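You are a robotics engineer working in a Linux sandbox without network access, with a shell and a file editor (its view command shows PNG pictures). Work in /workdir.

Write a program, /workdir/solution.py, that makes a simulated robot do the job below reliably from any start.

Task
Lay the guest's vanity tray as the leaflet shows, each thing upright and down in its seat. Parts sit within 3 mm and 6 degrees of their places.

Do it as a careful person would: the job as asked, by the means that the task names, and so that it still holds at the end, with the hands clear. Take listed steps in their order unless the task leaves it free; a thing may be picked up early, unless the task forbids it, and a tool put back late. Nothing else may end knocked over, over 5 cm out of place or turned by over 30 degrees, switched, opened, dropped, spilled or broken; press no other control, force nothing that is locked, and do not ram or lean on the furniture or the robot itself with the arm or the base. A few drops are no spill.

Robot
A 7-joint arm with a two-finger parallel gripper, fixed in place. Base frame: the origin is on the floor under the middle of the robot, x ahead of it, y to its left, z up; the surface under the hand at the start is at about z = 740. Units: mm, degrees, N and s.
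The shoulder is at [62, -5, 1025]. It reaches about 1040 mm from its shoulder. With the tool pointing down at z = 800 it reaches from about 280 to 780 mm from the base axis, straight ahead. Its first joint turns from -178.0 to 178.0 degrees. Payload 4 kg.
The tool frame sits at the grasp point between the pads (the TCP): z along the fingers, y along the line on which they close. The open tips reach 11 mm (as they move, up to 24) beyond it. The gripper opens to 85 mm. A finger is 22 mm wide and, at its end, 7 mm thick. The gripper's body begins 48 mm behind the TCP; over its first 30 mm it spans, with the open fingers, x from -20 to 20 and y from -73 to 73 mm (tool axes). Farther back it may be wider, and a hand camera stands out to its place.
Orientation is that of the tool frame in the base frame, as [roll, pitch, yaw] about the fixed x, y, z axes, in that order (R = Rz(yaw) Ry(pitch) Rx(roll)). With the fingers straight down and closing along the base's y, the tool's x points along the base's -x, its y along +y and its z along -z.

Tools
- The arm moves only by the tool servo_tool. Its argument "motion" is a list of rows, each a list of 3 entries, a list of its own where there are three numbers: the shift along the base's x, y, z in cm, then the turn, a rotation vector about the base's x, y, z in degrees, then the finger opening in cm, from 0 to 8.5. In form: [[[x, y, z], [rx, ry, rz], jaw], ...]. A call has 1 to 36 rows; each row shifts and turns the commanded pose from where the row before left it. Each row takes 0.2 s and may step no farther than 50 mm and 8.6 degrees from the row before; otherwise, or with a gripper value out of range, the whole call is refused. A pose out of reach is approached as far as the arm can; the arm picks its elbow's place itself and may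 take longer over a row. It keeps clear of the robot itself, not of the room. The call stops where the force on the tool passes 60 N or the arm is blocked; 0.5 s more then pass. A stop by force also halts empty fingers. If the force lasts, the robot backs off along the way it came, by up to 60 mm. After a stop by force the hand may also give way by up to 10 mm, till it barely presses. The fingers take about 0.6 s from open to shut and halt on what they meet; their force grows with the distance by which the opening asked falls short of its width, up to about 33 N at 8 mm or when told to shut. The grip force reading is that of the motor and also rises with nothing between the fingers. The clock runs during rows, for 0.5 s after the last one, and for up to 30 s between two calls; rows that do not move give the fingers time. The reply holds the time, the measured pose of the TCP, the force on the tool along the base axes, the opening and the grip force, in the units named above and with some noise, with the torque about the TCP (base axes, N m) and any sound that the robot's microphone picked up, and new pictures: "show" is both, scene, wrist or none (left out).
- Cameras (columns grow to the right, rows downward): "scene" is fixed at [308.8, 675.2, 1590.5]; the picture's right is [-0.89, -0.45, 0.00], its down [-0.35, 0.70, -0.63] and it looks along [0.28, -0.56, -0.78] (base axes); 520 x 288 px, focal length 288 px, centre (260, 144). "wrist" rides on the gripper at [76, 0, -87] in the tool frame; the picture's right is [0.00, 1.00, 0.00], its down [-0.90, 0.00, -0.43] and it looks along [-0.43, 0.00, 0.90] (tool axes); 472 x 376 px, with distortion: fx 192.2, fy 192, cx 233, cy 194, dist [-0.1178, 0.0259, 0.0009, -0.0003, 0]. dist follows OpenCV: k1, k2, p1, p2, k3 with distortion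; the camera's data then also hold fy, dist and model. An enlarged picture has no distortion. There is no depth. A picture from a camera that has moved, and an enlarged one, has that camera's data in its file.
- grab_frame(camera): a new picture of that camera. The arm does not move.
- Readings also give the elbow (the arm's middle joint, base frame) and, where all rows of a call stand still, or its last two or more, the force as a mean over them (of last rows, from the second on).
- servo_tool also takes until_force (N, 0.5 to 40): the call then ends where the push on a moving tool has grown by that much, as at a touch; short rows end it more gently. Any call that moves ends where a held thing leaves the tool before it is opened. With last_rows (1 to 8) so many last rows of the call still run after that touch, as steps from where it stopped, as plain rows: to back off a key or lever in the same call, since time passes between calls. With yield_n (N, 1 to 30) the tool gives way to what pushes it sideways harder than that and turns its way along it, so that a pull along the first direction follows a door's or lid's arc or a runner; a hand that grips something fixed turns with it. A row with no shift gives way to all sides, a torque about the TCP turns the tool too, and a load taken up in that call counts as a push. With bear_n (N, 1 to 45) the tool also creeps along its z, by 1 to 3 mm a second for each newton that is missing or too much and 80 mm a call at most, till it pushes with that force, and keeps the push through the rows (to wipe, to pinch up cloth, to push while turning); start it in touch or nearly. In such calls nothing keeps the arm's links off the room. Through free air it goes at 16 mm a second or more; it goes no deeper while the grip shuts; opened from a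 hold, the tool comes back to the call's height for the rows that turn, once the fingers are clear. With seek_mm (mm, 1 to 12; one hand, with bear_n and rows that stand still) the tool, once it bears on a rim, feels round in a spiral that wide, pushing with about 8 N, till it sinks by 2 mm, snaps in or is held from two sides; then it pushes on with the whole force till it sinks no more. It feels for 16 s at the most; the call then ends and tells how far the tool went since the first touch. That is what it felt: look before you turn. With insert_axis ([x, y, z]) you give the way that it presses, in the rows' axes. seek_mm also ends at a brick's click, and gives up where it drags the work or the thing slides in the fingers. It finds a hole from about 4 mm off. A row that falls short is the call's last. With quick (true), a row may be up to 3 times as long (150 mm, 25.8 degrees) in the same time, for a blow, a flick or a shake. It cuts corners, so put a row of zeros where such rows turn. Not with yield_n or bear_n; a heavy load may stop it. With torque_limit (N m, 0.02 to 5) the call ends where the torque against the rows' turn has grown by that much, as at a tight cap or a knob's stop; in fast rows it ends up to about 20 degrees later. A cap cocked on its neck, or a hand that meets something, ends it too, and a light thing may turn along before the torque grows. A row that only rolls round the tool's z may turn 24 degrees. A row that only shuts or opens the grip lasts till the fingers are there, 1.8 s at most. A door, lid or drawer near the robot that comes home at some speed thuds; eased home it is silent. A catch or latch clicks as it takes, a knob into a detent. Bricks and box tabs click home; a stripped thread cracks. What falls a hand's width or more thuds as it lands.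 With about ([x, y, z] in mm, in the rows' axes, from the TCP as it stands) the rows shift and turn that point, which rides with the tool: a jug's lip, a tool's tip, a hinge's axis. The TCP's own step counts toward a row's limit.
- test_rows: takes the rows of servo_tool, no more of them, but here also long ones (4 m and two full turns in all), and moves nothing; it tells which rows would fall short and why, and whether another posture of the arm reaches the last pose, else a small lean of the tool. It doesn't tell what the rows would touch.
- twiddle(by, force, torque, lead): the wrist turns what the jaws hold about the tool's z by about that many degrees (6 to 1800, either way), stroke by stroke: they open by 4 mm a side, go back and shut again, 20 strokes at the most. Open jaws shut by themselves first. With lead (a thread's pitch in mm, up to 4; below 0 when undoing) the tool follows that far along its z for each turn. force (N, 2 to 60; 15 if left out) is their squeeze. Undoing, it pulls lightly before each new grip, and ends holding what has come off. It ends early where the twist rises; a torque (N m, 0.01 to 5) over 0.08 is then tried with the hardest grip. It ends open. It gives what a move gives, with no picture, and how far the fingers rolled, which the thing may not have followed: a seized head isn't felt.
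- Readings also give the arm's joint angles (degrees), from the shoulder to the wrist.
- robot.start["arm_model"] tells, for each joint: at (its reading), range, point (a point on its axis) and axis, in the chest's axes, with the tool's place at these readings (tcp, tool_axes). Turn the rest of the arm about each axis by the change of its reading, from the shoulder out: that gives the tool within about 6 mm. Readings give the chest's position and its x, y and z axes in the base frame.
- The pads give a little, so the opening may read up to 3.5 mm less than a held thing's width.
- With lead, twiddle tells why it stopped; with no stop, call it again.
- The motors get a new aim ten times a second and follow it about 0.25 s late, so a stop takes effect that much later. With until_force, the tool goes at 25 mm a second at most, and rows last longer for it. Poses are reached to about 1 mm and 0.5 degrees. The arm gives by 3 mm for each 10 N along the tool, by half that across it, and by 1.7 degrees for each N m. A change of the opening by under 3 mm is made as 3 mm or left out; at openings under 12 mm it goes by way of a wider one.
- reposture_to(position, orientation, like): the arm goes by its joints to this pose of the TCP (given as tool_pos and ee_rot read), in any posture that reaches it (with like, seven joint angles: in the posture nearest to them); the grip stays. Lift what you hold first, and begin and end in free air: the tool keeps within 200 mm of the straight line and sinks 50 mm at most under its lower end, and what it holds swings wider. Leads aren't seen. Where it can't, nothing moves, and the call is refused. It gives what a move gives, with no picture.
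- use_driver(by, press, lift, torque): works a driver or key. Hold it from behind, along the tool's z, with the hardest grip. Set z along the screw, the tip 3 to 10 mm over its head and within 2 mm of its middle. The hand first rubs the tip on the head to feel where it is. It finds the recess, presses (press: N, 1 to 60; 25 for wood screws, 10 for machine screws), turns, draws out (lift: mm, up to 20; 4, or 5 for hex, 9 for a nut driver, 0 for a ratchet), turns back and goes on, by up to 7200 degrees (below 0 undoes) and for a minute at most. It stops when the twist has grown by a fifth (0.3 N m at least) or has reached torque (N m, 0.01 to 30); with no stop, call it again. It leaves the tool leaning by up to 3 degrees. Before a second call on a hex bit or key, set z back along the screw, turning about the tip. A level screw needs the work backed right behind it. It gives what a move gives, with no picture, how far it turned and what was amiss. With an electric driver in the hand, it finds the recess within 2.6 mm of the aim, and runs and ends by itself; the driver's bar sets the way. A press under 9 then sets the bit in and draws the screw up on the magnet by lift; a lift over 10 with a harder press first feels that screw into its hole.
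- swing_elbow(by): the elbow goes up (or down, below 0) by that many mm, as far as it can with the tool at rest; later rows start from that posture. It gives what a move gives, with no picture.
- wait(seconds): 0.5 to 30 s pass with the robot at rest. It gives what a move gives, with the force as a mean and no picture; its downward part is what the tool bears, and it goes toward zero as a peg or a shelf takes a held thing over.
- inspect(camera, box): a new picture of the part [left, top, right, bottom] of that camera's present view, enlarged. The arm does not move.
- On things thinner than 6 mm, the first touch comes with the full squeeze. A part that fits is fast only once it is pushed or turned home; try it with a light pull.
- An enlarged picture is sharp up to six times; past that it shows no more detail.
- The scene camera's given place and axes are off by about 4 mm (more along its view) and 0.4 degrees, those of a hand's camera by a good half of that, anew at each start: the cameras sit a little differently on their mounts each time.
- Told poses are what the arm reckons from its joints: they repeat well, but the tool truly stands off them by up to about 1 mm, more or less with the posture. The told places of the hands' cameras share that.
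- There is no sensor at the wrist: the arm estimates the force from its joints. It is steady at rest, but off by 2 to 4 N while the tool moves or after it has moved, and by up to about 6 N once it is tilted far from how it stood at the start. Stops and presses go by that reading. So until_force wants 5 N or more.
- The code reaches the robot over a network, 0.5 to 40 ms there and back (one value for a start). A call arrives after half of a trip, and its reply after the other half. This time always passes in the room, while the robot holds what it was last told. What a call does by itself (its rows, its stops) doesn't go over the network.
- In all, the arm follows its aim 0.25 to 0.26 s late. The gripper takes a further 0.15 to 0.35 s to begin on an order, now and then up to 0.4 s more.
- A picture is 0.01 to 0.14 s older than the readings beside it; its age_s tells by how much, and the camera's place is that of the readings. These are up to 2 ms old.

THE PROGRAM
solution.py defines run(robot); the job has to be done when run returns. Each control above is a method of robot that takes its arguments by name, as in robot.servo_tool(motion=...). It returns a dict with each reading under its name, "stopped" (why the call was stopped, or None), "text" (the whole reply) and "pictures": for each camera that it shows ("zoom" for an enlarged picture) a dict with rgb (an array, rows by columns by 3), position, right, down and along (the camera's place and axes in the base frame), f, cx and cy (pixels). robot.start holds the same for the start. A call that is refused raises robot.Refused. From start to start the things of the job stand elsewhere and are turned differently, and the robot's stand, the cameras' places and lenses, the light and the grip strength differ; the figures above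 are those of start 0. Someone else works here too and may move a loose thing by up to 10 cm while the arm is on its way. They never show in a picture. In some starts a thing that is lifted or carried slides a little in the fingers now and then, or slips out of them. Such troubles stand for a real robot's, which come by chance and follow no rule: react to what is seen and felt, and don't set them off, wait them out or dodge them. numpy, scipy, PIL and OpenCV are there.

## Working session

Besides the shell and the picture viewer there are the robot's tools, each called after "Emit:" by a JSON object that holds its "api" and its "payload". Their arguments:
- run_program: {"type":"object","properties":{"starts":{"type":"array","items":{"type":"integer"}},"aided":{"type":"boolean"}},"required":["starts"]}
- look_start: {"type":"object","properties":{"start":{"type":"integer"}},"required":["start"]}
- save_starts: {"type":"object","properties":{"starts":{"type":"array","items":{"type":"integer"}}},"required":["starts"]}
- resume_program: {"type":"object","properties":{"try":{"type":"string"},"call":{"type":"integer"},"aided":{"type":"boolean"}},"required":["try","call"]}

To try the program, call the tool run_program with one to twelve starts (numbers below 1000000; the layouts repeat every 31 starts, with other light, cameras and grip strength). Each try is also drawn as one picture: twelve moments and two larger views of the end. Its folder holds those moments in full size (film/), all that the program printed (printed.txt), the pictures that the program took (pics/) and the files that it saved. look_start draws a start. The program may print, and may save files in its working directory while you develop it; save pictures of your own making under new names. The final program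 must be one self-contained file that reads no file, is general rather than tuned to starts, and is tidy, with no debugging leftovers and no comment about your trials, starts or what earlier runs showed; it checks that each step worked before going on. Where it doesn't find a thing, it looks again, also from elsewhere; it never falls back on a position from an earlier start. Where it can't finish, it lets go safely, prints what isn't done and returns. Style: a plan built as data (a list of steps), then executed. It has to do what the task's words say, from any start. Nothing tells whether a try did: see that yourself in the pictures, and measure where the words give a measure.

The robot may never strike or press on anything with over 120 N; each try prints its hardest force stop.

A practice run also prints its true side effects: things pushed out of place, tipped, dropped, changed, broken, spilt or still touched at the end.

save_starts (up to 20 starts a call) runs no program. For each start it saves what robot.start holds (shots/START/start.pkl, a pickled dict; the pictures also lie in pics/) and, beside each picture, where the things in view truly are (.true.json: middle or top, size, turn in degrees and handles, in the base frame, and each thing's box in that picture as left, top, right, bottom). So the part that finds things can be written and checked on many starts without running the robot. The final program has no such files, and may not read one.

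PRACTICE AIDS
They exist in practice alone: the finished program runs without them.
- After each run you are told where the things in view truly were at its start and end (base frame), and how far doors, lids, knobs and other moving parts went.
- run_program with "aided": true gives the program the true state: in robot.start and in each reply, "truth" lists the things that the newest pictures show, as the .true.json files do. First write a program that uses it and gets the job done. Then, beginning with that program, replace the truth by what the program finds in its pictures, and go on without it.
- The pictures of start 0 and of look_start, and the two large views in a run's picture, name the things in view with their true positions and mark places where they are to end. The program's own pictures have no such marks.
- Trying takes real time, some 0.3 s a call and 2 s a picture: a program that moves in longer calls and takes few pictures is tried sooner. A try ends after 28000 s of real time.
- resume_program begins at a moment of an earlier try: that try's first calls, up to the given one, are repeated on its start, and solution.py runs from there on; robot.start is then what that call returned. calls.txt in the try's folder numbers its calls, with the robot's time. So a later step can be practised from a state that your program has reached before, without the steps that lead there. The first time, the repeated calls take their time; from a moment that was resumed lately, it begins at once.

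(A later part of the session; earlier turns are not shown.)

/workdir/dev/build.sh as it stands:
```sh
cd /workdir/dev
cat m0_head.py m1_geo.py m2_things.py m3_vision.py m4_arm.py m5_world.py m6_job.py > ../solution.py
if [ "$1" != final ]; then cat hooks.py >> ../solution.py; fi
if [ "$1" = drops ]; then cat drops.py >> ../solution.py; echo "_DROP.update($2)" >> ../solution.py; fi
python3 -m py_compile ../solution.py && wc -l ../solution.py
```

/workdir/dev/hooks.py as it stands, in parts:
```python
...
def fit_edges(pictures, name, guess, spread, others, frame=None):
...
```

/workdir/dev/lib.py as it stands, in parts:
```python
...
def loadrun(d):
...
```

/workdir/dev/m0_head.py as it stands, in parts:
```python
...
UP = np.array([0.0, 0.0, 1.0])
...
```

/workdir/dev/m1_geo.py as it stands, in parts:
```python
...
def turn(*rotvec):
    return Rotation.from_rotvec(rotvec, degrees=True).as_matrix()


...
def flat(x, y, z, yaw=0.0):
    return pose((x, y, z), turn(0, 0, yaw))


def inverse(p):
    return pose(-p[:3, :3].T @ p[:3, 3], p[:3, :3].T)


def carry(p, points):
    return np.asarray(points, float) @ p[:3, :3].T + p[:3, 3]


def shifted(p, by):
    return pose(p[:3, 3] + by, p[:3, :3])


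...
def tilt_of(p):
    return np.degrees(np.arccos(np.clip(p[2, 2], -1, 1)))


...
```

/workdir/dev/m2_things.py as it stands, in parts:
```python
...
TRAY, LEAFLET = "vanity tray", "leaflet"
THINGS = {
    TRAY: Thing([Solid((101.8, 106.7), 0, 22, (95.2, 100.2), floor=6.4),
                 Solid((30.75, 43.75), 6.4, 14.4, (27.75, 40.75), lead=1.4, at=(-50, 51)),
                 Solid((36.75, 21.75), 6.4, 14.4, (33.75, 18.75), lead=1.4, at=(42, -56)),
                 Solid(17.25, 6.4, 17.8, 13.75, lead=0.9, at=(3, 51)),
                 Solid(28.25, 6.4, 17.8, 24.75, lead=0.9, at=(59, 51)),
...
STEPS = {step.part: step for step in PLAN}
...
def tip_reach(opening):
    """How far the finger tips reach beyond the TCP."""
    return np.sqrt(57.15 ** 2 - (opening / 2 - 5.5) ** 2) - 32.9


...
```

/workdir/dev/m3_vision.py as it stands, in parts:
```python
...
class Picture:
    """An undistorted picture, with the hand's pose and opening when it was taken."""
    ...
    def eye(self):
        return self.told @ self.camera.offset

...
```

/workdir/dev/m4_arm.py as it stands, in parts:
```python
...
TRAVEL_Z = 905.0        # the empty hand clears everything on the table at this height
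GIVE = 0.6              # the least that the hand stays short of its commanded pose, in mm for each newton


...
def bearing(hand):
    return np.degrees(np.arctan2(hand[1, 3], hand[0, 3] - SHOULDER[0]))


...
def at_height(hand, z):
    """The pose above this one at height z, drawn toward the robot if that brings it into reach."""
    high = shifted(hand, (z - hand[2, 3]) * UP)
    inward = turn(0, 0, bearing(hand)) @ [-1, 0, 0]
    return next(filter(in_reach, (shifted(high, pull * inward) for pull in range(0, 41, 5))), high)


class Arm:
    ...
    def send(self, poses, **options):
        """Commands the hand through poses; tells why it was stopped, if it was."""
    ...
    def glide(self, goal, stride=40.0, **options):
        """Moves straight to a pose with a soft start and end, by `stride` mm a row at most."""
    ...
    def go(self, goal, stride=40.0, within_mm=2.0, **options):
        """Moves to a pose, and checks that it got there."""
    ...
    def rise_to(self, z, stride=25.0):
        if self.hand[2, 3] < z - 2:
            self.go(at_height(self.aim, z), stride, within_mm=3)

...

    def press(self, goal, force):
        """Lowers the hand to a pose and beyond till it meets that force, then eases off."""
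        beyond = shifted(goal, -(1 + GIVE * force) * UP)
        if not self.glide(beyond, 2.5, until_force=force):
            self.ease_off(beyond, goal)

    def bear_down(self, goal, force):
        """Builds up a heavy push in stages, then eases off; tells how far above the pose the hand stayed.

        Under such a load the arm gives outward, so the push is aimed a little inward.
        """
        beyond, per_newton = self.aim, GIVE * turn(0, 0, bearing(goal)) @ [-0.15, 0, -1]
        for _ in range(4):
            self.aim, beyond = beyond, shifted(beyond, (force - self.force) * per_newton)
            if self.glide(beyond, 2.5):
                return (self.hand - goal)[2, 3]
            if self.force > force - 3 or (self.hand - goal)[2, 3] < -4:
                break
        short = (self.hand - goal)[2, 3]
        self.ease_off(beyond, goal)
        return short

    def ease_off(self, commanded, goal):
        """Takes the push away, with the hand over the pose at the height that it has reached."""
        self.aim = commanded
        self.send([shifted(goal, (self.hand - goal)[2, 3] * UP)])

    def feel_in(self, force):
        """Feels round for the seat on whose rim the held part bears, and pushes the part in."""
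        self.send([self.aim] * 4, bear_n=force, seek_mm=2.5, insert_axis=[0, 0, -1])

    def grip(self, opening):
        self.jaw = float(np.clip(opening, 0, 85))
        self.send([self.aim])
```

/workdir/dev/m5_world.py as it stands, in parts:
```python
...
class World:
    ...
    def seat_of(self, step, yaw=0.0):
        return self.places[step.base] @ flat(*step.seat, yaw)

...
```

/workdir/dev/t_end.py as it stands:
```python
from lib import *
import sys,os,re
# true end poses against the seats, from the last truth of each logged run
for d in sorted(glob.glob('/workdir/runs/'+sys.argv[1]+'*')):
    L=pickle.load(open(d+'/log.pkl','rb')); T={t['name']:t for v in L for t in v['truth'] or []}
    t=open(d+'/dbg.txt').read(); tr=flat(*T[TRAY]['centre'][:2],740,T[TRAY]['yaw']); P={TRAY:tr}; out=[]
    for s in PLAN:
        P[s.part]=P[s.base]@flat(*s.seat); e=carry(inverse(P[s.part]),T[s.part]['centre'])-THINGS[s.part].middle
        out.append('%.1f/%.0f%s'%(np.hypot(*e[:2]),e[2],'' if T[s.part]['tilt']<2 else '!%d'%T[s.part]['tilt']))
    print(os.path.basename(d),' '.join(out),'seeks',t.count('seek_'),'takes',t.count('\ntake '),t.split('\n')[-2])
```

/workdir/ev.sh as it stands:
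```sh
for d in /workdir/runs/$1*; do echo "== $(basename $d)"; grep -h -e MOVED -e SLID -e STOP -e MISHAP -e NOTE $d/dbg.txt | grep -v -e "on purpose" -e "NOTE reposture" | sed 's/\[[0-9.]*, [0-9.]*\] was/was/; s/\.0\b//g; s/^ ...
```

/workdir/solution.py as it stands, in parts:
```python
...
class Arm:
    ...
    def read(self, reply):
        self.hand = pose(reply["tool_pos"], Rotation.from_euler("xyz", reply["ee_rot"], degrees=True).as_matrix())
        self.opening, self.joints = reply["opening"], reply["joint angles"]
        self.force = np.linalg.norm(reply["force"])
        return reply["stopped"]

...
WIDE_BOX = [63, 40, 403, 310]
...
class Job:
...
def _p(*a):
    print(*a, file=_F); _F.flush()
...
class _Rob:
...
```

```bash
cd /workdir && for d in runs/035*; do echo "== $d"; awk '/^tamp/{f=1} /^review/{f=0} f' $d/dbg.txt | tail -n +4 | sed 's/ op .*J[-0-9,]*//' | cut -c1-130; done; bash ev.sh 035 12; python3 dev/t_end.py 035
```

```text
== runs/035_start131
  #138 t=244 4 until=10 [634.7, 129.0, 865.9] [179.9, -0.1, 12.7] F [0.9, 0.0, 2.0]  
  #139 t=248 14 [635.7, 129.4, 863.7] [179.8, -1.4, 12.7] F [-3.0, -3.0, 39.1]  
      TRUTH jar stopper [636.0, 130.0, 825.0] yaw -59.0 tilt 0 [810.0, 840.0] was [635.0, 129.0, 826.0]
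  #140 t=249 4 [635.8, 129.5, 863.6] [179.8, -1.6, 12.8] F [-4.5, -3.4, 47.6]  
  #141 t=250 1 [635.2, 129.2, 864.1] [179.9, -0.3, 12.7] F [1.9, -0.7, 1.6]  
  #142 t=251 3 [635.0, 128.8, 878.3] [179.9, -0.2, 12.7] F [-0.5, -0.8, -1.4]  
== runs/035_start138
  #194 t=350 3 until=10 [633.7, 60.3, 866.0] [-180.0, -0.1, 10.7] F [-1.6, 0.2, 3.2]  
  #195 t=353 14 [634.3, 60.3, 863.7] [179.8, -1.1, 10.7] F [-7.1, -1.5, 38.2]  
      TRUTH jar stopper [635.0, 60.0, 825.0] yaw -55.0 tilt 0 [809.0, 840.0] was [634.0, 60.0, 827.0]
  #196 t=354 4 [634.5, 60.3, 863.6] [179.7, -1.4, 10.7] F [-8.6, -1.9, 47.9]  
  #197 t=355 1 [634.3, 60.3, 863.9] [180.0, -0.1, 10.7] F [-1.3, -1.0, 3.8]  
  #198 t=356 3 [633.9, 60.7, 878.2] [180.0, 0.0, 10.7] F [-0.2, -0.5, 0.2]  
== runs/035_start139
  #160 t=274 3 until=10 [758.8, 55.9, 865.6] [179.9, -4.9, 1.1] F [0.9, 0.6, 1.1]  
  #161 t=277 14 [758.8, 56.8, 862.7] [180.0, -6.6, 0.9] F [-2.5, 0.2, 29.7]  
  #162 t=279 7 [759.0, 57.0, 862.6] [179.9, -7.3, 0.9] F [-5.2, -0.7, 43.2]  
  #163 t=280 3 [760.8, 57.0, 863.6] [179.9, -7.4, 0.8] F [-3.3, -0.3, 3.8] stopped in row 3: 
      STOP stopped in row 3: the arm was blocked; the commanded pose is now the measured one
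      TRUTH jar stopper [764.0, 55.0, 825.0] yaw -65.0 tilt 1 [810.0, 841.0] was [762.0, 55.0, 825.0]
  #164 t=282 3 [760.6, 56.7, 876.5] [180.0, -7.4, 0.9] F [-0.2, 0.5, -1.0]  
      TRUTH jar stopper [762.0, 55.0, 825.0] yaw -65.0 tilt 0 [810.0, 840.0] was [764.0, 55.0, 825.0]
== runs/035_start52
  #148 t=265 3 until=10 [688.9, 165.9, 865.8] [179.9, 0.2, 12.8] F [1.6, 0.2, 0.4]  
  #149 t=268 14 [689.6, 166.3, 863.8] [179.9, -1.2, 12.8] F [-2.4, -0.7, 34.6]  
  #150 t=270 6 [689.9, 166.4, 863.7] [179.9, -1.6, 12.8] F [-4.1, -1.0, 45.1]  
  #151 t=271 3 [690.1, 166.3, 863.7] [179.9, -1.7, 12.9] F [-5.3, -1.3, 49.0]  
  #152 t=272 1 [688.9, 166.0, 864.2] [179.9, 0.1, 12.9] F [2.0, 1.2, 0.8]  
  #153 t=273 3 [689.6, 166.0, 878.7] [179.9, 0.1, 12.9] F [1.0, 0.6, -1.8]  
== runs/035_start75
  #141 t=249 3 until=10 [766.9, 65.5, 864.7] [179.9, -5.0, 1.5] F [-1.2, 1.4, -2.8]  
  #142 t=252 14 [767.8, 65.4, 863.7] [-179.9, -6.4, 1.3] F [-5.5, -0.3, 28.1]  
  #143 t=255 8 [769.4, 65.6, 864.3] [-179.8, -7.2, 1.3] F [0.3, -0.4, 1.0] stopped in row 8: 
      STOP stopped in row 8: the arm was blocked; the commanded pose is now the measured one
      TRUTH jar stopper [773.0, 67.0, 825.0] yaw -59.0 tilt 1 [810.0, 841.0] was [771.0, 67.0, 825.0]
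  #144 t=256 3 [769.2, 65.9, 876.7] [-179.8, -7.2, 1.3] F [0.1, 0.8, -1.7]  
== runs/035_start94
  #139 t=248 4 until=10 [661.6, 155.2, 867.3] [179.9, -0.1, 16.2] F [0.6, 1.1, 3.0]  
  #140 t=251 14 [662.0, 155.5, 863.7] [179.8, -1.2, 16.1] F [-3.6, -0.3, 34.6]  
      TRUTH jar stopper [663.0, 155.0, 825.0] yaw -48.0 tilt 0 [810.0, 840.0] was [662.0, 155.0, 829.0]
  #141 t=253 6 [662.5, 155.5, 863.6] [179.9, -1.6, 16.1] F [-4.8, -0.1, 46.1]  
  #142 t=254 3 [662.8, 155.5, 863.6] [179.8, -1.9, 16.1] F [-3.7, -0.3, 48.6]  
  #143 t=255 1 [662.4, 155.0, 864.1] [179.9, 0.0, 16.2] F [1.1, 0.8, 2.2]  
  #144 t=256 3 [662.5, 155.3, 877.9] [179.9, -0.1, 16.2] F [0.0, 2.5, -0.2]  
== 035_start131
STOP stopped in row 10: the held thing left the tool
MISHAP put the part slipped out of the fingers
MOVED rinsing cup [616, 43, 776] yaw -174 tilt 104 was [633, 44, 777]
NOTE seated false rinsing cup
NOTE lean -105 opening 80 target [616.7, -97.3, 771.8] yaw -99.9 tilt 90
NOTE lean -60 opening 80 target [576.9, -79.2, 751.2] yaw -9.9 tilt 15
MOVED rinsing cup [577, -78, 786] yaw -24 tilt 0 was [575, -90, 792]
== 035_start138
NOTE seated false divider strip
NOTE lean 0 opening 29.4 target [445, -260, 740] yaw 101 tilt 0
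MOVED divider strip [579, 121, 772] yaw -94 tilt 5 was [581, 121, 772]
== 035_start139
NOTE centred 14 calls
STOP stopped in row 3: the arm was blocked
== 035_start52
MOVED jar stopper [701, -84, 759] yaw -85 tilt 0 was [640, -83, 759]
NOTE approach false jar stopper
== 035_start75
STOP stopped in row 8: the arm was blocked
== 035_start94
035_start131 0.8/0 0.3/0 0.7/0 1.4/0 0.7/0 1.3/0 1.2/0 1.1/-0 seeks 0 takes 11 END cpu 74.6
035_start138 0.5/0 0.7/0 0.7/0 1.4/0 0.5/0 1.3/0 0.8/0 0.4/-0 seeks 0 takes 10 END cpu 61.6
035_start139 1.3/0 0.3/0 0.3/0 1.2/0 0.8/0 0.8/0 0.3/0 0.9/-0 seeks 0 takes 8 END cpu 49.1
035_start52 0.8/0 0.7/0 0.3/0 0.8/0 0.7/0 1.3/0 0.4/0 0.9/-0 seeks 0 takes 8 END cpu 50.0
035_start75 1.3/0 1.9/0 1.9/0 1.2/0 1.3/0 1.3/0 1.1/0 1.2/-0 seeks 0 takes 8 END cpu 48.9
035_start94 0.9/0 0.2/0 0.2/0 0.1/0 1.3/0 1.0/0 1.1/0 1.1/-0 seeks 0 takes 8 END cpu 47.6
```

```bash
cd /workdir && cat dev/lib.py | head -60; cat runs/033_start52/pics/182_zoom.json; sed -n 1,75p dev/m3_vision.py
```

```text
import glob,pickle,time
for _f in ('m0_head','m1_geo','m2_things','m3_vision','m4_arm','m5_world','m6_job'):
    exec(compile(open(f'/workdir/dev/{_f}.py').read(),f'/workdir/dev/{_f}.py','exec'))
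def draw(pic,items,others={},k=2):
    im=cv2.resize(pic.rgb[:,:,::-1],None,fx=k,fy=k,interpolation=cv2.INTER_CUBIC)
    for n,p in items:
        P,uv,nn=pic.edges(n,p,{a:b for a,b in others.items() if a!=n})
        if len(P)==0: continue
        o,s=pic.ridges(uv,nn,4,3); ok=(s*np.exp(-.5*(o/.8)**2)).max(1)>.2
        for a,g in zip(uv,ok): cv2.circle(im,tuple(np.round((a+.5)*k-.5).astype(int)),1 if k>1 else 0,(0,255,0) if g else (0,0,255),-1)
    return im
def grid(ims,cols,out):
    h=max(i.shape[0] for i in ims); w=max(i.shape[1] for i in ims); M=np.zeros((h*((len(ims)+cols-1)//cols),w*cols,3),np.uint8)
    for k,i in enumerate(ims): M[k//cols*h:k//cols*h+i.shape[0],k%cols*w:k%cols*w+i.shape[1]]=i
    cv2.imwrite('/workdir/v/'+out,M)
def load6(f):
    L=pickle.load(open(f,'rb')); T={t['name']:t for v in L for t in v['truth']}
    cams={'scene':Camera('scene',L[0]['pic']),'wrist':Camera('wrist',L[1]['pic'])}
    P=[(v['tag'],Picture(cams[v['cam']],v['pic'],pose(v['p'],v['R']),v['opening'])) for v in L]
    return P,{n:flat(*t['centre'][:2],t['foot_top_z'][0],t['yaw']) for n,t in T.items()}

def loadrun(d):
    L=pickle.load(open(f'/workdir/runs/{d}/log.pkl','rb')); P=[]
    for v in L:
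        v['pic']['rgb']=cv2.imdecode(v['pic']['rgb'],1)
        c=Camera(v['cam'],v['pic'])
        if v['cam']=='wrist': c.offset=v['offset']; c.tint=v['tint']
        v['P']=Picture(c,v['pic'],v['hand'],v['opening'])
        v['T']={t['name']:t for t in v['truth'] or []}
    return L
{"position": [697.6, 126.0, 990.0], "right": [-0.8569, -0.5155, -0.0051], "down": [-0.4667, 0.7716, 0.4322], "along": [-0.2189, 0.3727, -0.9018], "f": 257.9, "cx": 225.7, "cy": 231.4, "age_s": 0.036}# ---------------------------------------------------------------- seeing

# Log brightness, log red/green and log green/blue relative to the table top: mean and Cholesky factor.
COLOURS = {
    "table": ((0, 0, 0), (0.15, 0, 0.013, -0.003, 0.001, 0.017)),
    "slate": ((-0.63, -0.1, -0.18), (0.2, 0, 0.016, -0.001, 0.005, 0.02)),
    "wood": ((-0.3, 0.1, 0.19), (0.27, -0.021, 0.023, -0.039, 0.038, 0.037)),
    "brown": ((-0.92, 0.19, 0.08), (0.389, -0.021, 0.067, -0.048, 0.076, 0.033)),
    "teal": ((-1.1, -0.82, -0.17), (0.376, 0.201, 0.196, 0.001, 0.003, 0.03)),
    "yellow": ((0.05, -0.01, 0.09), (0.232, -0.002, 0.016, -0.007, 0.007, 0.023)),
    "pink": ((-0.49, 0.26, -0.2), (0.249, -0.006, 0.053, 0.001, -0.011, 0.032)),
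    "pale": ((-0.25, -0.06, -0.1), (0.33, 0.001, 0.016, -0.006, 0.008, 0.021)),
    "paper": ((0.24, -0.055, -0.118), (0.11, 0, 0.016, 0, 0.005, 0.018)),
    "black": ((-1.6, -0.05, -0.07), (0.25, 0, 0.03, 0, 0, 0.05)),
}


def colour_densities(tones):
    densities = []
    for mean, factor in COLOURS.values():
        lower = np.zeros((3, 3))
        lower[np.tril_indices(3)] = factor
        square = np.sum(((tones - np.float32(mean)) @ np.linalg.inv(lower).T.astype(np.float32)) ** 2, -1)
        densities.append((1 + square / 5) ** -4 / np.float32(np.linalg.det(lower)))
    return np.stack(densities, -1)


def hidden_from(eye, points, things):
    """Which points are behind things, given as {name: pose}."""
    hidden = np.zeros(len(points), bool)
    for name, place in things.items():
        back = inverse(place)
        for solid in THINGS[name].solids:
            hidden |= solid.hides(carry(back, eye), carry(back, points), 1.2)
    return hidden


class Camera:
    """What has been learnt about a camera: how it is off its told place, and its tint."""

    def __init__(self, name, first):
        self.name, self.lens = name, first
        self.offset = np.eye(4)
        self.tint = None


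class Picture:
    """An undistorted picture, with the hand's pose and opening when it was taken."""

    def __init__(self, camera, data, hand, opening):
        self.camera, self.rgb, self.hand, self.opening = camera, data["rgb"], hand, opening
        axes = np.stack([data["right"], data["down"], data["along"]], 1)
        self.told = pose(data["position"], Rotation.from_matrix(axes).as_matrix())
        self.f, self.centre = data["f"], np.array([data["cx"], data["cy"]]) - 0.5
        self.size = np.array(self.rgb.shape[1::-1], float)

    @property
    def eye(self):
        return self.told @ self.camera.offset

    def project(self, points):
        p = carry(inverse(self.eye), points)
        return self.centre + self.f * p[..., :2] / np.maximum(p[..., 2:], 1.0)

    def on_level(self, pixels, z):
        """Where the rays of these pixels come down to height z."""
        flat_rays = (np.asarray(pixels, float) - self.centre) / self.f
        rays = np.concatenate([flat_rays, np.ones_like(flat_rays[..., :1])], -1) @ self.eye[:3, :3].T
        return self.eye[:3, 3] + rays * (z - self.eye[2, 3]) / np.minimum(rays[..., 2:], -1e-3)

    def inside(self, pixels, border=0):
        return np.all((pixels >= border) & (pixels <= self.size - 1 - border), -1)

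    def scale(self, point):
        """Pixels to the millimetre at this point."""
```

```bash
cd /workdir/dev && cat > t_52.py <<'E'
from lib import *
import json
L=loadrun('034_start52'); v=L[49]; mount=inverse(v['hand'])@v['P'].told
def pics(run,ids):
    out=[]
    for i in ids:
        d=json.load(open(f'/workdir/runs/{run}/pics/{i}_zoom.json')); d['rgb']=cv2.imread(f'/workdir/runs/{run}/pics/{i}_zoom.png')[:,:,::-1].copy()
        P=Picture(v['P'].camera,d,np.eye(4),85); P.hand=P.told@inverse(mount); out.append(P)
    return out
for tag,ps,pl in [('033 after tamp',pics('033_start52',(182,184,186)),L[51]['places']),('033 after pumice',pics('033_start52',(205,207,209)),L[-1]['places']),('033 end',pics('033_start52',(235,237,239)),L[-1]['places']),('034',[L[i]['P'] for i in (49,50,51)],L[51]['places']),('034 end',[x['P'] for x in L[-3:]],L[-1]['places'])]:
    pl=dict(pl)
    if 'pumice' in tag: pl.pop('rinsing cup')
    fits=[fit_edges([p],TRAY,pl[TRAY],(3,3,.7,.15,.15,1),pl) for p in ps]
    for p,f in zip(ps,fits): p.told=pl[TRAY]@inverse(f.pose)@p.told
    seat=pl['cotton jar']@flat(0,0,64,0)
    for r in (0,1.5,3):
        f=fit_edges(ps,'jar stopper',shifted(seat,r*UP),(3,3,4,4,4,0),pl)
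        print(tag,r,'mid',np.round(carry(f.pose-seat,THINGS['jar stopper'].middle),1),'tilt',round(tilt_of(f.pose),1),round(f.quality,2),round(f.score*f.count))
E
python3 t_52.py
```

```text
033 after tamp 0 mid [-0.7 -0.   2.5] tilt 5.7 0.8 275
033 after tamp 1.5 mid [-0.7 -0.   2.5] tilt 5.7 0.8 275
033 after tamp 3 mid [-0.7 -0.   2.6] tilt 5.7 0.8 275
033 after pumice 0 mid [-0.7  0.   2.5] tilt 5.5 0.82 285
033 after pumice 1.5 mid [-0.7  0.   2.6] tilt 5.5 0.82 284
033 after pumice 3 mid [-0.7  0.   2.6] tilt 5.5 0.82 284
033 end 0 mid [-0.7 -0.1  2.6] tilt 5.9 0.81 282
033 end 1.5 mid [-0.7 -0.1  2.6] tilt 5.9 0.81 282
033 end 3 mid [-0.7 -0.1  2.6] tilt 5.9 0.81 281
034 0 mid [ 0.1 -0.3  0.2] tilt 0.8 0.85 294
034 1.5 mid [ 0.1 -0.3  0.3] tilt 0.8 0.85 294
034 3 mid [ 0.1 -0.3  0.3] tilt 0.8 0.85 294
034 end 0 mid [ 0.2 -0.3  0.4] tilt 0.8 0.84 304
034 end 1.5 mid [ 0.2 -0.3  0.4] tilt 0.8 0.84 304
034 end 3 mid [ 0.2 -0.3  0.4] tilt 0.8 0.84 304
```

```bash
cd /workdir/dev && cat > mk52.py <<'E'
# builds a resume harness: state of start 52 + the body given in a file
from lib import *
import sys,os
L=loadrun('034_start52'); v=L[51]
R=lambda m: 'np.array(%s)'%np.round(m,6).tolist()
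s='''
def _state(robot):
    st = dict(robot.start); st['pictures'] = {c: robot.grab_frame(camera=c)['pictures'][c] for c in ('scene', 'wrist')}
    if 'tool_pos' not in st: st.update({k: x for k, x in robot.wait(seconds=0.5).items() if k != 'pictures'})
    r = _Rob(robot); r.start = st; job = Job(r); w = job.world
    w.wrist.offset = %s; w.wrist.tint = %s; w.table = %s
    w.places = {%s}
    w.laid = {%s}
    job.arm.jaw = job.arm.opening
    _p('START', job.arm.hand[:3, 3], [t for t in (r.inspect(camera='wrist', box=WIDE_BOX).get('truth') or []) if 'stopper' in t['name']])
    return job
'''%(R(v['offset']),R(v['tint']),R(v['table']),', '.join(f'{n!r}: {R(p)}' for n,p in v['places'].items()),', '.join(f'{n!r}: {R(p)}' for n,p in v['laid'].items()))
os.system('bash build.sh')
open('../solution.py','a').write(s+open(sys.argv[1]).read())
E
cat > h52a.py <<'E'
def run(robot):
    job = _state(robot); print(open('dbg.txt').read())
E
python3 mk52.py h52a.py
```

```text
1741 ../solution.py
```

Emit:
{"api": "resume_program", "payload": {"try": "033_start52", "call": 140, "aided": true}}

```text
start 52: the program ran to its end; ended at 251 s after 3 calls; force stops 0; side effects: vanity lid is still touched; picture: runs/036_start52/film.png
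truly, at the start (base frame, mm): vanity tray middle [639.0, 226.0, 751.0], turned -92.0 degrees; divider strip middle [644.0, 421.0, 762.0], turned -171.0 degrees; soap rest middle [571.0, 500.0, 756.0], turned -81.0 degrees; guest soap middle [690.0, 519.0, 760.0], turned -81.0 degrees; lotion miniature middle [639.0, 11.0, 785.0], turned -86.0 degrees; cotton jar middle [730.0, -76.0, 780.0], turned -86.0 degrees; jar stopper middle [640.0, -83.0, 759.0], turned -86.0 degrees; pumice stone middle [567.0, -31.0, 758.0], turned -86.0 degrees; rinsing cup middle [724.0, 17.0, 786.0], turned -86.0 degrees; jar parts tray middle [652.0, -35.0, 746.0], turned -86.0 degrees
truly, at the end (base frame, mm): vanity tray middle [640.0, 226.0, 751.0], turned -92.0 degrees; divider strip middle [633.0, 226.0, 764.0], turned -92.0 degrees; soap rest middle [693.0, 274.0, 758.0], turned -92.0 degrees; guest soap middle [693.0, 274.0, 766.0], turned -92.0 degrees; lotion miniature middle [692.0, 221.0, 787.0], turned -88.0 degrees; cotton jar middle [689.0, 166.0, 782.0], turned -12.0 degrees; jar stopper middle [690.0, 166.0, 831.0], turned -58.0 degrees; pumice stone middle [567.0, -31.0, 758.0], turned -86.0 degrees; rinsing cup middle [724.0, 17.0, 786.0], turned -86.0 degrees; jar parts tray middle [652.0, -35.0, 746.0], turned -86.0 degrees; vanity tray leaflet middle [931.0, 284.0, 873.0], turned -82.0 degrees; soap parts tray middle [636.0, 475.0, 748.0], turned -81.0 degrees
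  #1 pic 0
START [690.1 165.8 855.9] [{'name': 'jar stopper', 'centre': [690.0, 166.0, 831.0], 'size': [49.0, 49.0, 30.0], 'yaw': -58.0, 'tilt': 0, 'foot_top_z': [816.0, 846.0]}]
```

Emit:
{"api": "resume_program", "payload": {"try": "033_start52", "call": 142, "aided": true}}

```text
start 52: the program ran to its end; ended at 253 s after 3 calls; force stops 0; side effects: vanity lid is still touched; picture: runs/037_start52/film.png
truly, at the start (base frame, mm): vanity tray middle [639.0, 226.0, 751.0], turned -92.0 degrees; divider strip middle [644.0, 421.0, 762.0], turned -171.0 degrees; soap rest middle [571.0, 500.0, 756.0], turned -81.0 degrees; guest soap middle [690.0, 519.0, 760.0], turned -81.0 degrees; lotion miniature middle [639.0, 11.0, 785.0], turned -86.0 degrees; cotton jar middle [730.0, -76.0, 780.0], turned -86.0 degrees; jar stopper middle [640.0, -83.0, 759.0], turned -86.0 degrees; pumice stone middle [567.0, -31.0, 758.0], turned -86.0 degrees; rinsing cup middle [724.0, 17.0, 786.0], turned -86.0 degrees; jar parts tray middle [652.0, -35.0, 746.0], turned -86.0 degrees
truly, at the end (base frame, mm): vanity tray middle [640.0, 226.0, 751.0], turned -92.0 degrees; divider strip middle [633.0, 226.0, 764.0], turned -92.0 degrees; soap rest middle [693.0, 274.0, 758.0], turned -92.0 degrees; guest soap middle [693.0, 274.0, 766.0], turned -92.0 degrees; lotion miniature middle [692.0, 221.0, 787.0], turned -88.0 degrees; cotton jar middle [690.0, 166.0, 782.0], turned -12.0 degrees; jar stopper middle [691.0, 166.0, 830.0], turned -58.0 degrees; pumice stone middle [567.0, -31.0, 758.0], turned -86.0 degrees; rinsing cup middle [724.0, 17.0, 786.0], turned -86.0 degrees; jar parts tray middle [652.0, -35.0, 746.0], turned -86.0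 degrees; vanity tray leaflet middle [931.0, 284.0, 873.0], turned -82.0 degrees; soap parts tray middle [636.0, 475.0, 748.0], turned -81.0 degrees
  #1 pic 0
START [690.8 165.9 854.4] [{'name': 'jar stopper', 'centre': [691.0, 166.0, 830.0], 'size': [49.0, 49.0, 30.0], 'yaw': -58.0, 'tilt': 5, 'foot_top_z': [813.0, 848.0]}]
```

Emit:
{"api": "resume_program", "payload": {"try": "033_start52", "call": 147, "aided": true}}

```text
start 52: the program ran to its end; ended at 259 s after 3 calls; force stops 0; side effects: vanity lid is still touched; picture: runs/038_start52/film.png
truly, at the start (base frame, mm): vanity tray middle [639.0, 226.0, 751.0], turned -92.0 degrees; divider strip middle [644.0, 421.0, 762.0], turned -171.0 degrees; soap rest middle [571.0, 500.0, 756.0], turned -81.0 degrees; guest soap middle [690.0, 519.0, 760.0], turned -81.0 degrees; lotion miniature middle [639.0, 11.0, 785.0], turned -86.0 degrees; cotton jar middle [730.0, -76.0, 780.0], turned -86.0 degrees; jar stopper middle [640.0, -83.0, 759.0], turned -86.0 degrees; pumice stone middle [567.0, -31.0, 758.0], turned -86.0 degrees; rinsing cup middle [724.0, 17.0, 786.0], turned -86.0 degrees; jar parts tray middle [652.0, -35.0, 746.0], turned -86.0 degrees
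truly, at the end (base frame, mm): vanity tray middle [640.0, 226.0, 751.0], turned -92.0 degrees; divider strip middle [633.0, 226.0, 764.0], turned -92.0 degrees; soap rest middle [693.0, 274.0, 758.0], turned -92.0 degrees; guest soap middle [693.0, 274.0, 766.0], turned -92.0 degrees; lotion miniature middle [692.0, 221.0, 787.0], turned -88.0 degrees; cotton jar middle [690.0, 166.0, 782.0], turned -12.0 degrees; jar stopper middle [689.0, 166.0, 828.0], turned -58.0 degrees; pumice stone middle [567.0, -31.0, 758.0], turned -86.0 degrees; rinsing cup middle [724.0, 17.0, 786.0], turned -86.0 degrees; jar parts tray middle [652.0, -35.0, 746.0], turned -86.0 degrees; vanity tray leaflet middle [931.0, 284.0, 873.0], turned -82.0 degrees; soap parts tray middle [636.0, 475.0, 748.0], turned -81.0 degrees
  #1 pic 0
START [688.9 165.4 867.7] [{'name': 'jar stopper', 'centre': [689.0, 166.0, 828.0], 'size': [49.0, 49.0, 30.0], 'yaw': -58.0, 'tilt': 8, 'foot_top_z': [809.0, 848.0]}]
```

Emit:
{"api": "resume_program", "payload": {"try": "033_start52", "call": 150, "aided": true}}

```text
start 52: the program ran to its end; ended at 265 s after 3 calls; force stops 0; side effects: none; picture: runs/039_start52/film.png
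truly, at the start (base frame, mm): vanity tray middle [639.0, 226.0, 751.0], turned -92.0 degrees; divider strip middle [644.0, 421.0, 762.0], turned -171.0 degrees; soap rest middle [571.0, 500.0, 756.0], turned -81.0 degrees; guest soap middle [690.0, 519.0, 760.0], turned -81.0 degrees; lotion miniature middle [639.0, 11.0, 785.0], turned -86.0 degrees; cotton jar middle [730.0, -76.0, 780.0], turned -86.0 degrees; jar stopper middle [640.0, -83.0, 759.0], turned -86.0 degrees; pumice stone middle [567.0, -31.0, 758.0], turned -86.0 degrees; rinsing cup middle [724.0, 17.0, 786.0], turned -86.0 degrees; jar parts tray middle [652.0, -35.0, 746.0], turned -86.0 degrees
truly, at the end (base frame, mm): vanity tray middle [640.0, 226.0, 751.0], turned -92.0 degrees; divider strip middle [633.0, 226.0, 764.0], turned -92.0 degrees; soap rest middle [693.0, 274.0, 758.0], turned -92.0 degrees; guest soap middle [694.0, 274.0, 766.0], turned -92.0 degrees; lotion miniature middle [692.0, 221.0, 787.0], turned -88.0 degrees; cotton jar middle [690.0, 166.0, 782.0], turned -12.0 degrees; jar stopper middle [689.0, 165.0, 827.0], turned -58.0 degrees; pumice stone middle [567.0, -31.0, 758.0], turned -86.0 degrees; rinsing cup middle [724.0, 17.0, 786.0], turned -86.0 degrees; jar parts tray middle [652.0, -35.0, 746.0], turned -86.0 degrees; vanity tray leaflet middle [931.0, 284.0, 873.0], turned -82.0 degrees; soap parts tray middle [636.0, 475.0, 748.0], turned -81.0 degrees
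  #1 pic 0
START [687.9 165.5 876.7] [{'name': 'jar stopper', 'centre': [689.0, 165.0, 827.0], 'size': [49.0, 49.0, 30.0], 'yaw': -58.0, 'tilt': 6, 'foot_top_z': [809.0, 845.0]}]
```

```bash
cd /workdir && python3 - <<'E'
p='dev/m4_arm.py'; s=open(p).read()
old=s[s.index('    def press(self, goal, force):'):s.index('    def feel_in(self, force):')]
new='''    def press(self, goal, force):
        """Lowers the hand to a pose and beyond till it meets that force, then eases off."""
        beyond = shifted(goal, -(1 + 0.6 * force) * UP)
        if not self.glide(beyond, 2.5, until_force=force):
            self.aim = beyond
            self.ease_off(goal)

    def bear_down(self, goal, force):
        """Builds up a heavy push on what is at a pose, in stages, then eases off.

        Under such a load the arm gives outward, so the push is aimed a little inward.
        """
        for depth in (16, 26, 31, 36):
            beyond = shifted(goal, depth * turn(0, 0, bearing(goal)) @ [-0.15, 0, -1])
            if self.glide(beyond, 2.5):
                return
            self.aim = beyond
            if self.force > force or (self.hand - goal)[2, 3] < -4:
                break
        self.ease_off(goal)

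    def ease_off(self, goal):
        """Takes the push away, with the hand over a pose at the height that it has reached."""
        self.send([shifted(goal, (self.hand - goal)[2, 3] * UP)])

'''
s=s.replace(old,new)
s=s.replace('''GIVE = 0.6              # the least that the hand stays short of its commanded pose, in mm for each newton
''','')
open(p,'w').write(s)
E
cd dev; cat > h52a.py <<'E'
def _tr(job):
    _p('NOW', [(t['name'], t['centre'], t['tilt']) for t in job.arm.robot.inspect(camera='wrist', box=WIDE_BOX).get('truth') if 'jar' in t['name'] or 'vanity' in t['name']])
def _press(job, at, z, force):
    arm = job.arm; step = STEPS['jar stopper']
    arm.grip(0)
    top = carry(job.world.seat_of(step), z * UP) + at
    goal = shifted(arm.aim, top - carry(arm.aim, tip_reach(0) * UP))
    arm.go(at_height(goal, 880), 10)
    arm.go(shifted(goal, 10 * UP), 10)
    arm.glide(shifted(goal, 2 * UP), 4, until_force=10)
    arm.bear_down(goal, force)
    arm.rise_to(880); _tr(job)
def run(robot):
    job = _state(robot)
    _press(job, np.zeros(3), 29.5, 44)
    _press(job, turn(0, 0, 13) @ [21, 0, 0], 14.4, 30)
    print(open('dbg.txt').read())
E
python3 mk52.py h52a.py
```

```text
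1738 ../solution.py
```

Emit:
{"api": "resume_program", "payload": {"try": "033_start52", "call": 150, "aided": true}}

```text
start 52: the program ran to its end; ended at 291 s after 24 calls; force stops 0; side effects: none; picture: runs/040_start52/film.png
truly, at the start (base frame, mm): vanity tray middle [639.0, 226.0, 751.0], turned -92.0 degrees; divider strip middle [644.0, 421.0, 762.0], turned -171.0 degrees; soap rest middle [571.0, 500.0, 756.0], turned -81.0 degrees; guest soap middle [690.0, 519.0, 760.0], turned -81.0 degrees; lotion miniature middle [639.0, 11.0, 785.0], turned -86.0 degrees; cotton jar middle [730.0, -76.0, 780.0], turned -86.0 degrees; jar stopper middle [640.0, -83.0, 759.0], turned -86.0 degrees; pumice stone middle [567.0, -31.0, 758.0], turned -86.0 degrees; rinsing cup middle [724.0, 17.0, 786.0], turned -86.0 degrees; jar parts tray middle [652.0, -35.0, 746.0], turned -86.0 degrees
truly, at the end (base frame, mm): vanity tray middle [641.0, 226.0, 751.0], turned -92.0 degrees; divider strip middle [634.0, 226.0, 764.0], turned -92.0 degrees; soap rest middle [693.0, 274.0, 758.0], turned -92.0 degrees; guest soap middle [694.0, 274.0, 766.0], turned -92.0 degrees; lotion miniature middle [692.0, 221.0, 787.0], turned -88.0 degrees; cotton jar middle [691.0, 166.0, 782.0], turned -11.0 degrees; jar stopper middle [691.0, 166.0, 825.0], turned -57.0 degrees; pumice stone middle [567.0, -31.0, 758.0], turned -86.0 degrees; rinsing cup middle [724.0, 17.0, 786.0], turned -86.0 degrees; vanity tray leaflet middle [931.0, 284.0, 873.0], turned -82.0 degrees; jar parts tray middle [652.0, -35.0, 746.0], turned -86.0 degrees; soap parts tray middle [636.0, 475.0, 748.0], turned -81.0 degrees
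til=10 [690.7, 165.5, 866.7] [-179.8, -0.3, 13.3] F [0.6, 1.0, 3.6] op 0.0 J10,56,-10,49,8,74,-5  
  #6 t=272 10 [692.9, 165.6, 863.6] [-179.8, -1.2, 13.2] F [1.1, 1.1, 21.2] op 0.0 J10,56,-10,50,8,72,-5  
      TRUTH jar stopper [691.0, 166.0, 825.0] yaw -57.0 tilt 0 [810.0, 840.0] was [690.0, 165.0, 827.0]
  #7 t=274 7 [693.1, 165.6, 863.4] [-179.8, -1.6, 13.2] F [-0.6, 0.8, 34.0] op 0.0 J10,55,-10,51,8,71,-5  
  #8 t=275 4 [693.1, 165.6, 863.4] [-179.8, -1.9, 13.2] F [-1.0, 0.9, 40.2] op 0.0 J10,55,-10,51,8,71,-5  
  #9 t=276 4 [693.2, 165.7, 863.4] [-179.8, -2.1, 13.2] F [-1.4, 0.0, 46.2] op 0.0 J10,55,-10,52,8,70,-5  
  #10 t=277 1 [691.6, 165.7, 864.4] [-179.9, -0.5, 13.3] F [3.4, 0.5, 2.8] op 0.0 J10,56,-9,49,8,73,-5  
      TRUTH jar stopper [689.0, 165.0, 825.0] yaw -57.0 tilt 1 [810.0, 841.0] was [691.0, 166.0, 825.0]
  #11 t=278 3 [690.4, 165.5, 878.9] [-179.8, -0.2, 13.3] F [1.7, 0.1, -1.0] op 0.0 J11,55,-9,48,8,76,-5  
      TRUTH jar stopper [691.0, 166.0, 825.0] yaw -57.0 tilt 0 [810.0, 840.0] was [689.0, 165.0, 825.0]
  #12 pic 1
NOW [('vanity tray', [640.0, 226.0, 751.0], 0), ('cotton jar', [690.0, 166.0, 782.0], 0), ('jar stopper', [691.0, 166.0, 825.0], 0), ('jar parts tray', [652.0, -35.0, 746.0], 0), ('vanity tray leaflet', [931.0, 284.0, 873.0], 0)]
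  #13 t=279 1 [690.5, 165.4, 878.9] [-179.8, -0.3, 13.3] F [1.9, 0.2, -0.9] op 0.0 J11,55,-9,48,8,76,-5  
  #14 t=280 4 [711.5, 170.5, 879.7] [-179.8, -0.2, 13.3] F [0.0, 0.5, -0.4] op 0.0 J11,59,-9,39,8,80,-4  
  #15 t=282 4 [710.9, 170.3, 857.5] [-179.8, -0.2, 13.3] F [1.0, 1.2, 1.6] op 0.0 J11,60,-9,42,8,77,-4  
  #16 t=283 3 until=10 [711.0, 170.4, 849.8] [-179.8, -0.2, 13.3] F [2.7, 0.5, 2.0] op 0.0 J11,60,-9,42,8,76,-4  
  #17 t=285 10 [711.4, 170.5, 847.6] [-179.8, -0.9, 13.3] F [-0.3, 1.0, 18.5] op 0.0 J11,60,-9,43,8,75,-4  
  #18 t=287 7 [711.4, 170.5, 847.5] [-179.8, -1.2, 13.3] F [-1.1, 0.3, 29.8] op 0.0 J11,60,-9,44,8,74,-4  
  #19 t=289 4 [711.6, 170.6, 847.5] [-179.8, -1.4, 13.3] F [-1.4, -0.4, 35.8] op 0.0 J11,60,-9,45,8,74,-4  
  #20 t=290 1 [710.9, 170.2, 847.8] [-179.8, -0.2, 13.3] F [1.1, 1.0, 1.3] op 0.0 J11,61,-9,42,8,76,-4  
  #21 t=291 3 [711.2, 171.2, 880.2] [-179.8, -0.3, 13.3] F [1.4, 1.0, -0.4] op 0.0 J11,59,-9,39,7,80,-4  
  #22 pic 2
NOW [('vanity tray', [641.0, 226.0, 751.0], 0), ('cotton jar', [691.0, 166.0, 782.0], 0), ('jar stopper', [691.0, 166.0, 825.0], 0), ('vanity tray leaflet', [931.0, 284.0, 873.0], 0), ('jar parts tray', [652.0, -35.0, 746.0], 0)]
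```

```bash
cd /workdir/dev; sed -i '/29.5, 44/d; s/print(open(.dbg.txt.).read())/print("".join(l[:110]+"\\n" for l in open("dbg.txt") if "TRUTH" in l or "MOVED" in l or " F " in l))/' h52a.py; python3 mk52.py h52a.py
cat > t_stop.py <<'E'
from lib import *
import os
rows=[]
for d in sorted(glob.glob('/workdir/runs/0[23]*')):
    if not os.path.exists(d+'/dbg.txt'): continue
    ls=open(d+'/dbg.txt').read().split('\n')
    for i,l in enumerate(ls):
        if l.startswith('seated jar stopper') and 'fit jar stopper (3' in ls[i+2]:
            a=ls[i+2]; z=float(a.split('] yaw')[0].split(',')[-1])-810; t=float(a.split('tilt ')[1].split()[0]); rows.append((z,t,os.path.basename(d)))
Z=np.array([r[:2] for r in rows]); print(len(Z),np.percentile(Z,[0,1,50,95,99,100],axis=0).T.round(1))
print([r for r in rows if r[0]>1 or r[1]>2.2])
E
python3 t_stop.py
```

```text
1738 ../solution.py
176 [[-0.8 -0.4  0.2  0.6  0.7  0.8]
 [ 0.   0.1  0.7  1.3  2.9  6.3]]
[(-0.7999999999999545, 6.3, '026_start101'), (-0.7000000000000455, 6.0, '026_start97')]
```

Emit:
{"api": "resume_program", "payload": {"try": "033_start52", "call": 150, "aided": true}}

```text
start 52: the program ran to its end; ended at 277 s after 12 calls; force stops 0; side effects: none; picture: runs/041_start52/film.png
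truly, at the start (base frame, mm): vanity tray middle [639.0, 226.0, 751.0], turned -92.0 degrees; divider strip middle [644.0, 421.0, 762.0], turned -171.0 degrees; soap rest middle [571.0, 500.0, 756.0], turned -81.0 degrees; guest soap middle [690.0, 519.0, 760.0], turned -81.0 degrees; lotion miniature middle [639.0, 11.0, 785.0], turned -86.0 degrees; cotton jar middle [730.0, -76.0, 780.0], turned -86.0 degrees; jar stopper middle [640.0, -83.0, 759.0], turned -86.0 degrees; pumice stone middle [567.0, -31.0, 758.0], turned -86.0 degrees; rinsing cup middle [724.0, 17.0, 786.0], turned -86.0 degrees; jar parts tray middle [652.0, -35.0, 746.0], turned -86.0 degrees
truly, at the end (base frame, mm): vanity tray middle [640.0, 226.0, 751.0], turned -92.0 degrees; divider strip middle [633.0, 226.0, 764.0], turned -92.0 degrees; soap rest middle [693.0, 274.0, 758.0], turned -92.0 degrees; guest soap middle [694.0, 274.0, 766.0], turned -92.0 degrees; lotion miniature middle [692.0, 221.0, 787.0], turned -88.0 degrees; cotton jar middle [690.0, 166.0, 782.0], turned -11.0 degrees; jar stopper middle [691.0, 166.0, 825.0], turned -57.0 degrees; pumice stone middle [567.0, -31.0, 758.0], turned -86.0 degrees; rinsing cup middle [724.0, 17.0, 786.0], turned -86.0 degrees; vanity tray leaflet middle [931.0, 284.0, 873.0], turned -82.0 degrees; jar parts tray middle [652.0, -35.0, 746.0], turned -86.0 degrees; soap parts tray middle [636.0, 475.0, 748.0], turned -81.0 degrees
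  #2 t=266 1 [688.0, 165.3, 876.3] [-179.8, -0.3, 13.3] F [1.8, 0.9, -0.6] op 0.0 J10,55,-10,49,8,75,-5  

  #3 t=267 4 [711.2, 169.6, 879.3] [-179.8, -0.2, 13.3] F [0.8, 0.2, -0.1] op 0.0 J11,59,-9,39,8,80,-4  

  #4 t=268 4 [711.4, 169.9, 858.5] [-179.8, -0.2, 13.3] F [1.9, 1.3, 0.9] op 0.0 J11,60,-9,41,8,77,-4  

  #5 t=270 4 until=10 [711.8, 170.2, 852.6] [-179.9, -0.4, 13.3] F [1.2, 1.3, 4.0] op 0.0 J11,60,-9,42,8,76,-4
  #6 t=272 10 [713.0, 170.3, 848.3] [-179.8, -1.0, 13.2] F [2.1, 0.5, 20.3] op 0.0 J11,60,-9,43,8,75,-4  

      TRUTH jar stopper [691.0, 166.0, 825.0] yaw -57.0 tilt 2 [809.0, 841.0] was [690.0, 166.0, 827.0]

  #7 t=274 7 [713.2, 170.5, 848.0] [-179.8, -1.3, 13.3] F [-0.1, -0.1, 31.7] op 0.0 J11,60,-9,44,8,74,-5  

  #8 t=275 1 [711.2, 170.2, 848.1] [-179.9, -0.2, 13.3] F [2.2, 0.7, 2.8] op 0.0 J11,61,-9,42,8,76,-4  

  #9 t=277 3 [711.1, 171.5, 878.6] [-179.8, -0.3, 13.3] F [1.6, 0.1, -0.1] op 0.0 J11,59,-9,39,8,80,-4
```

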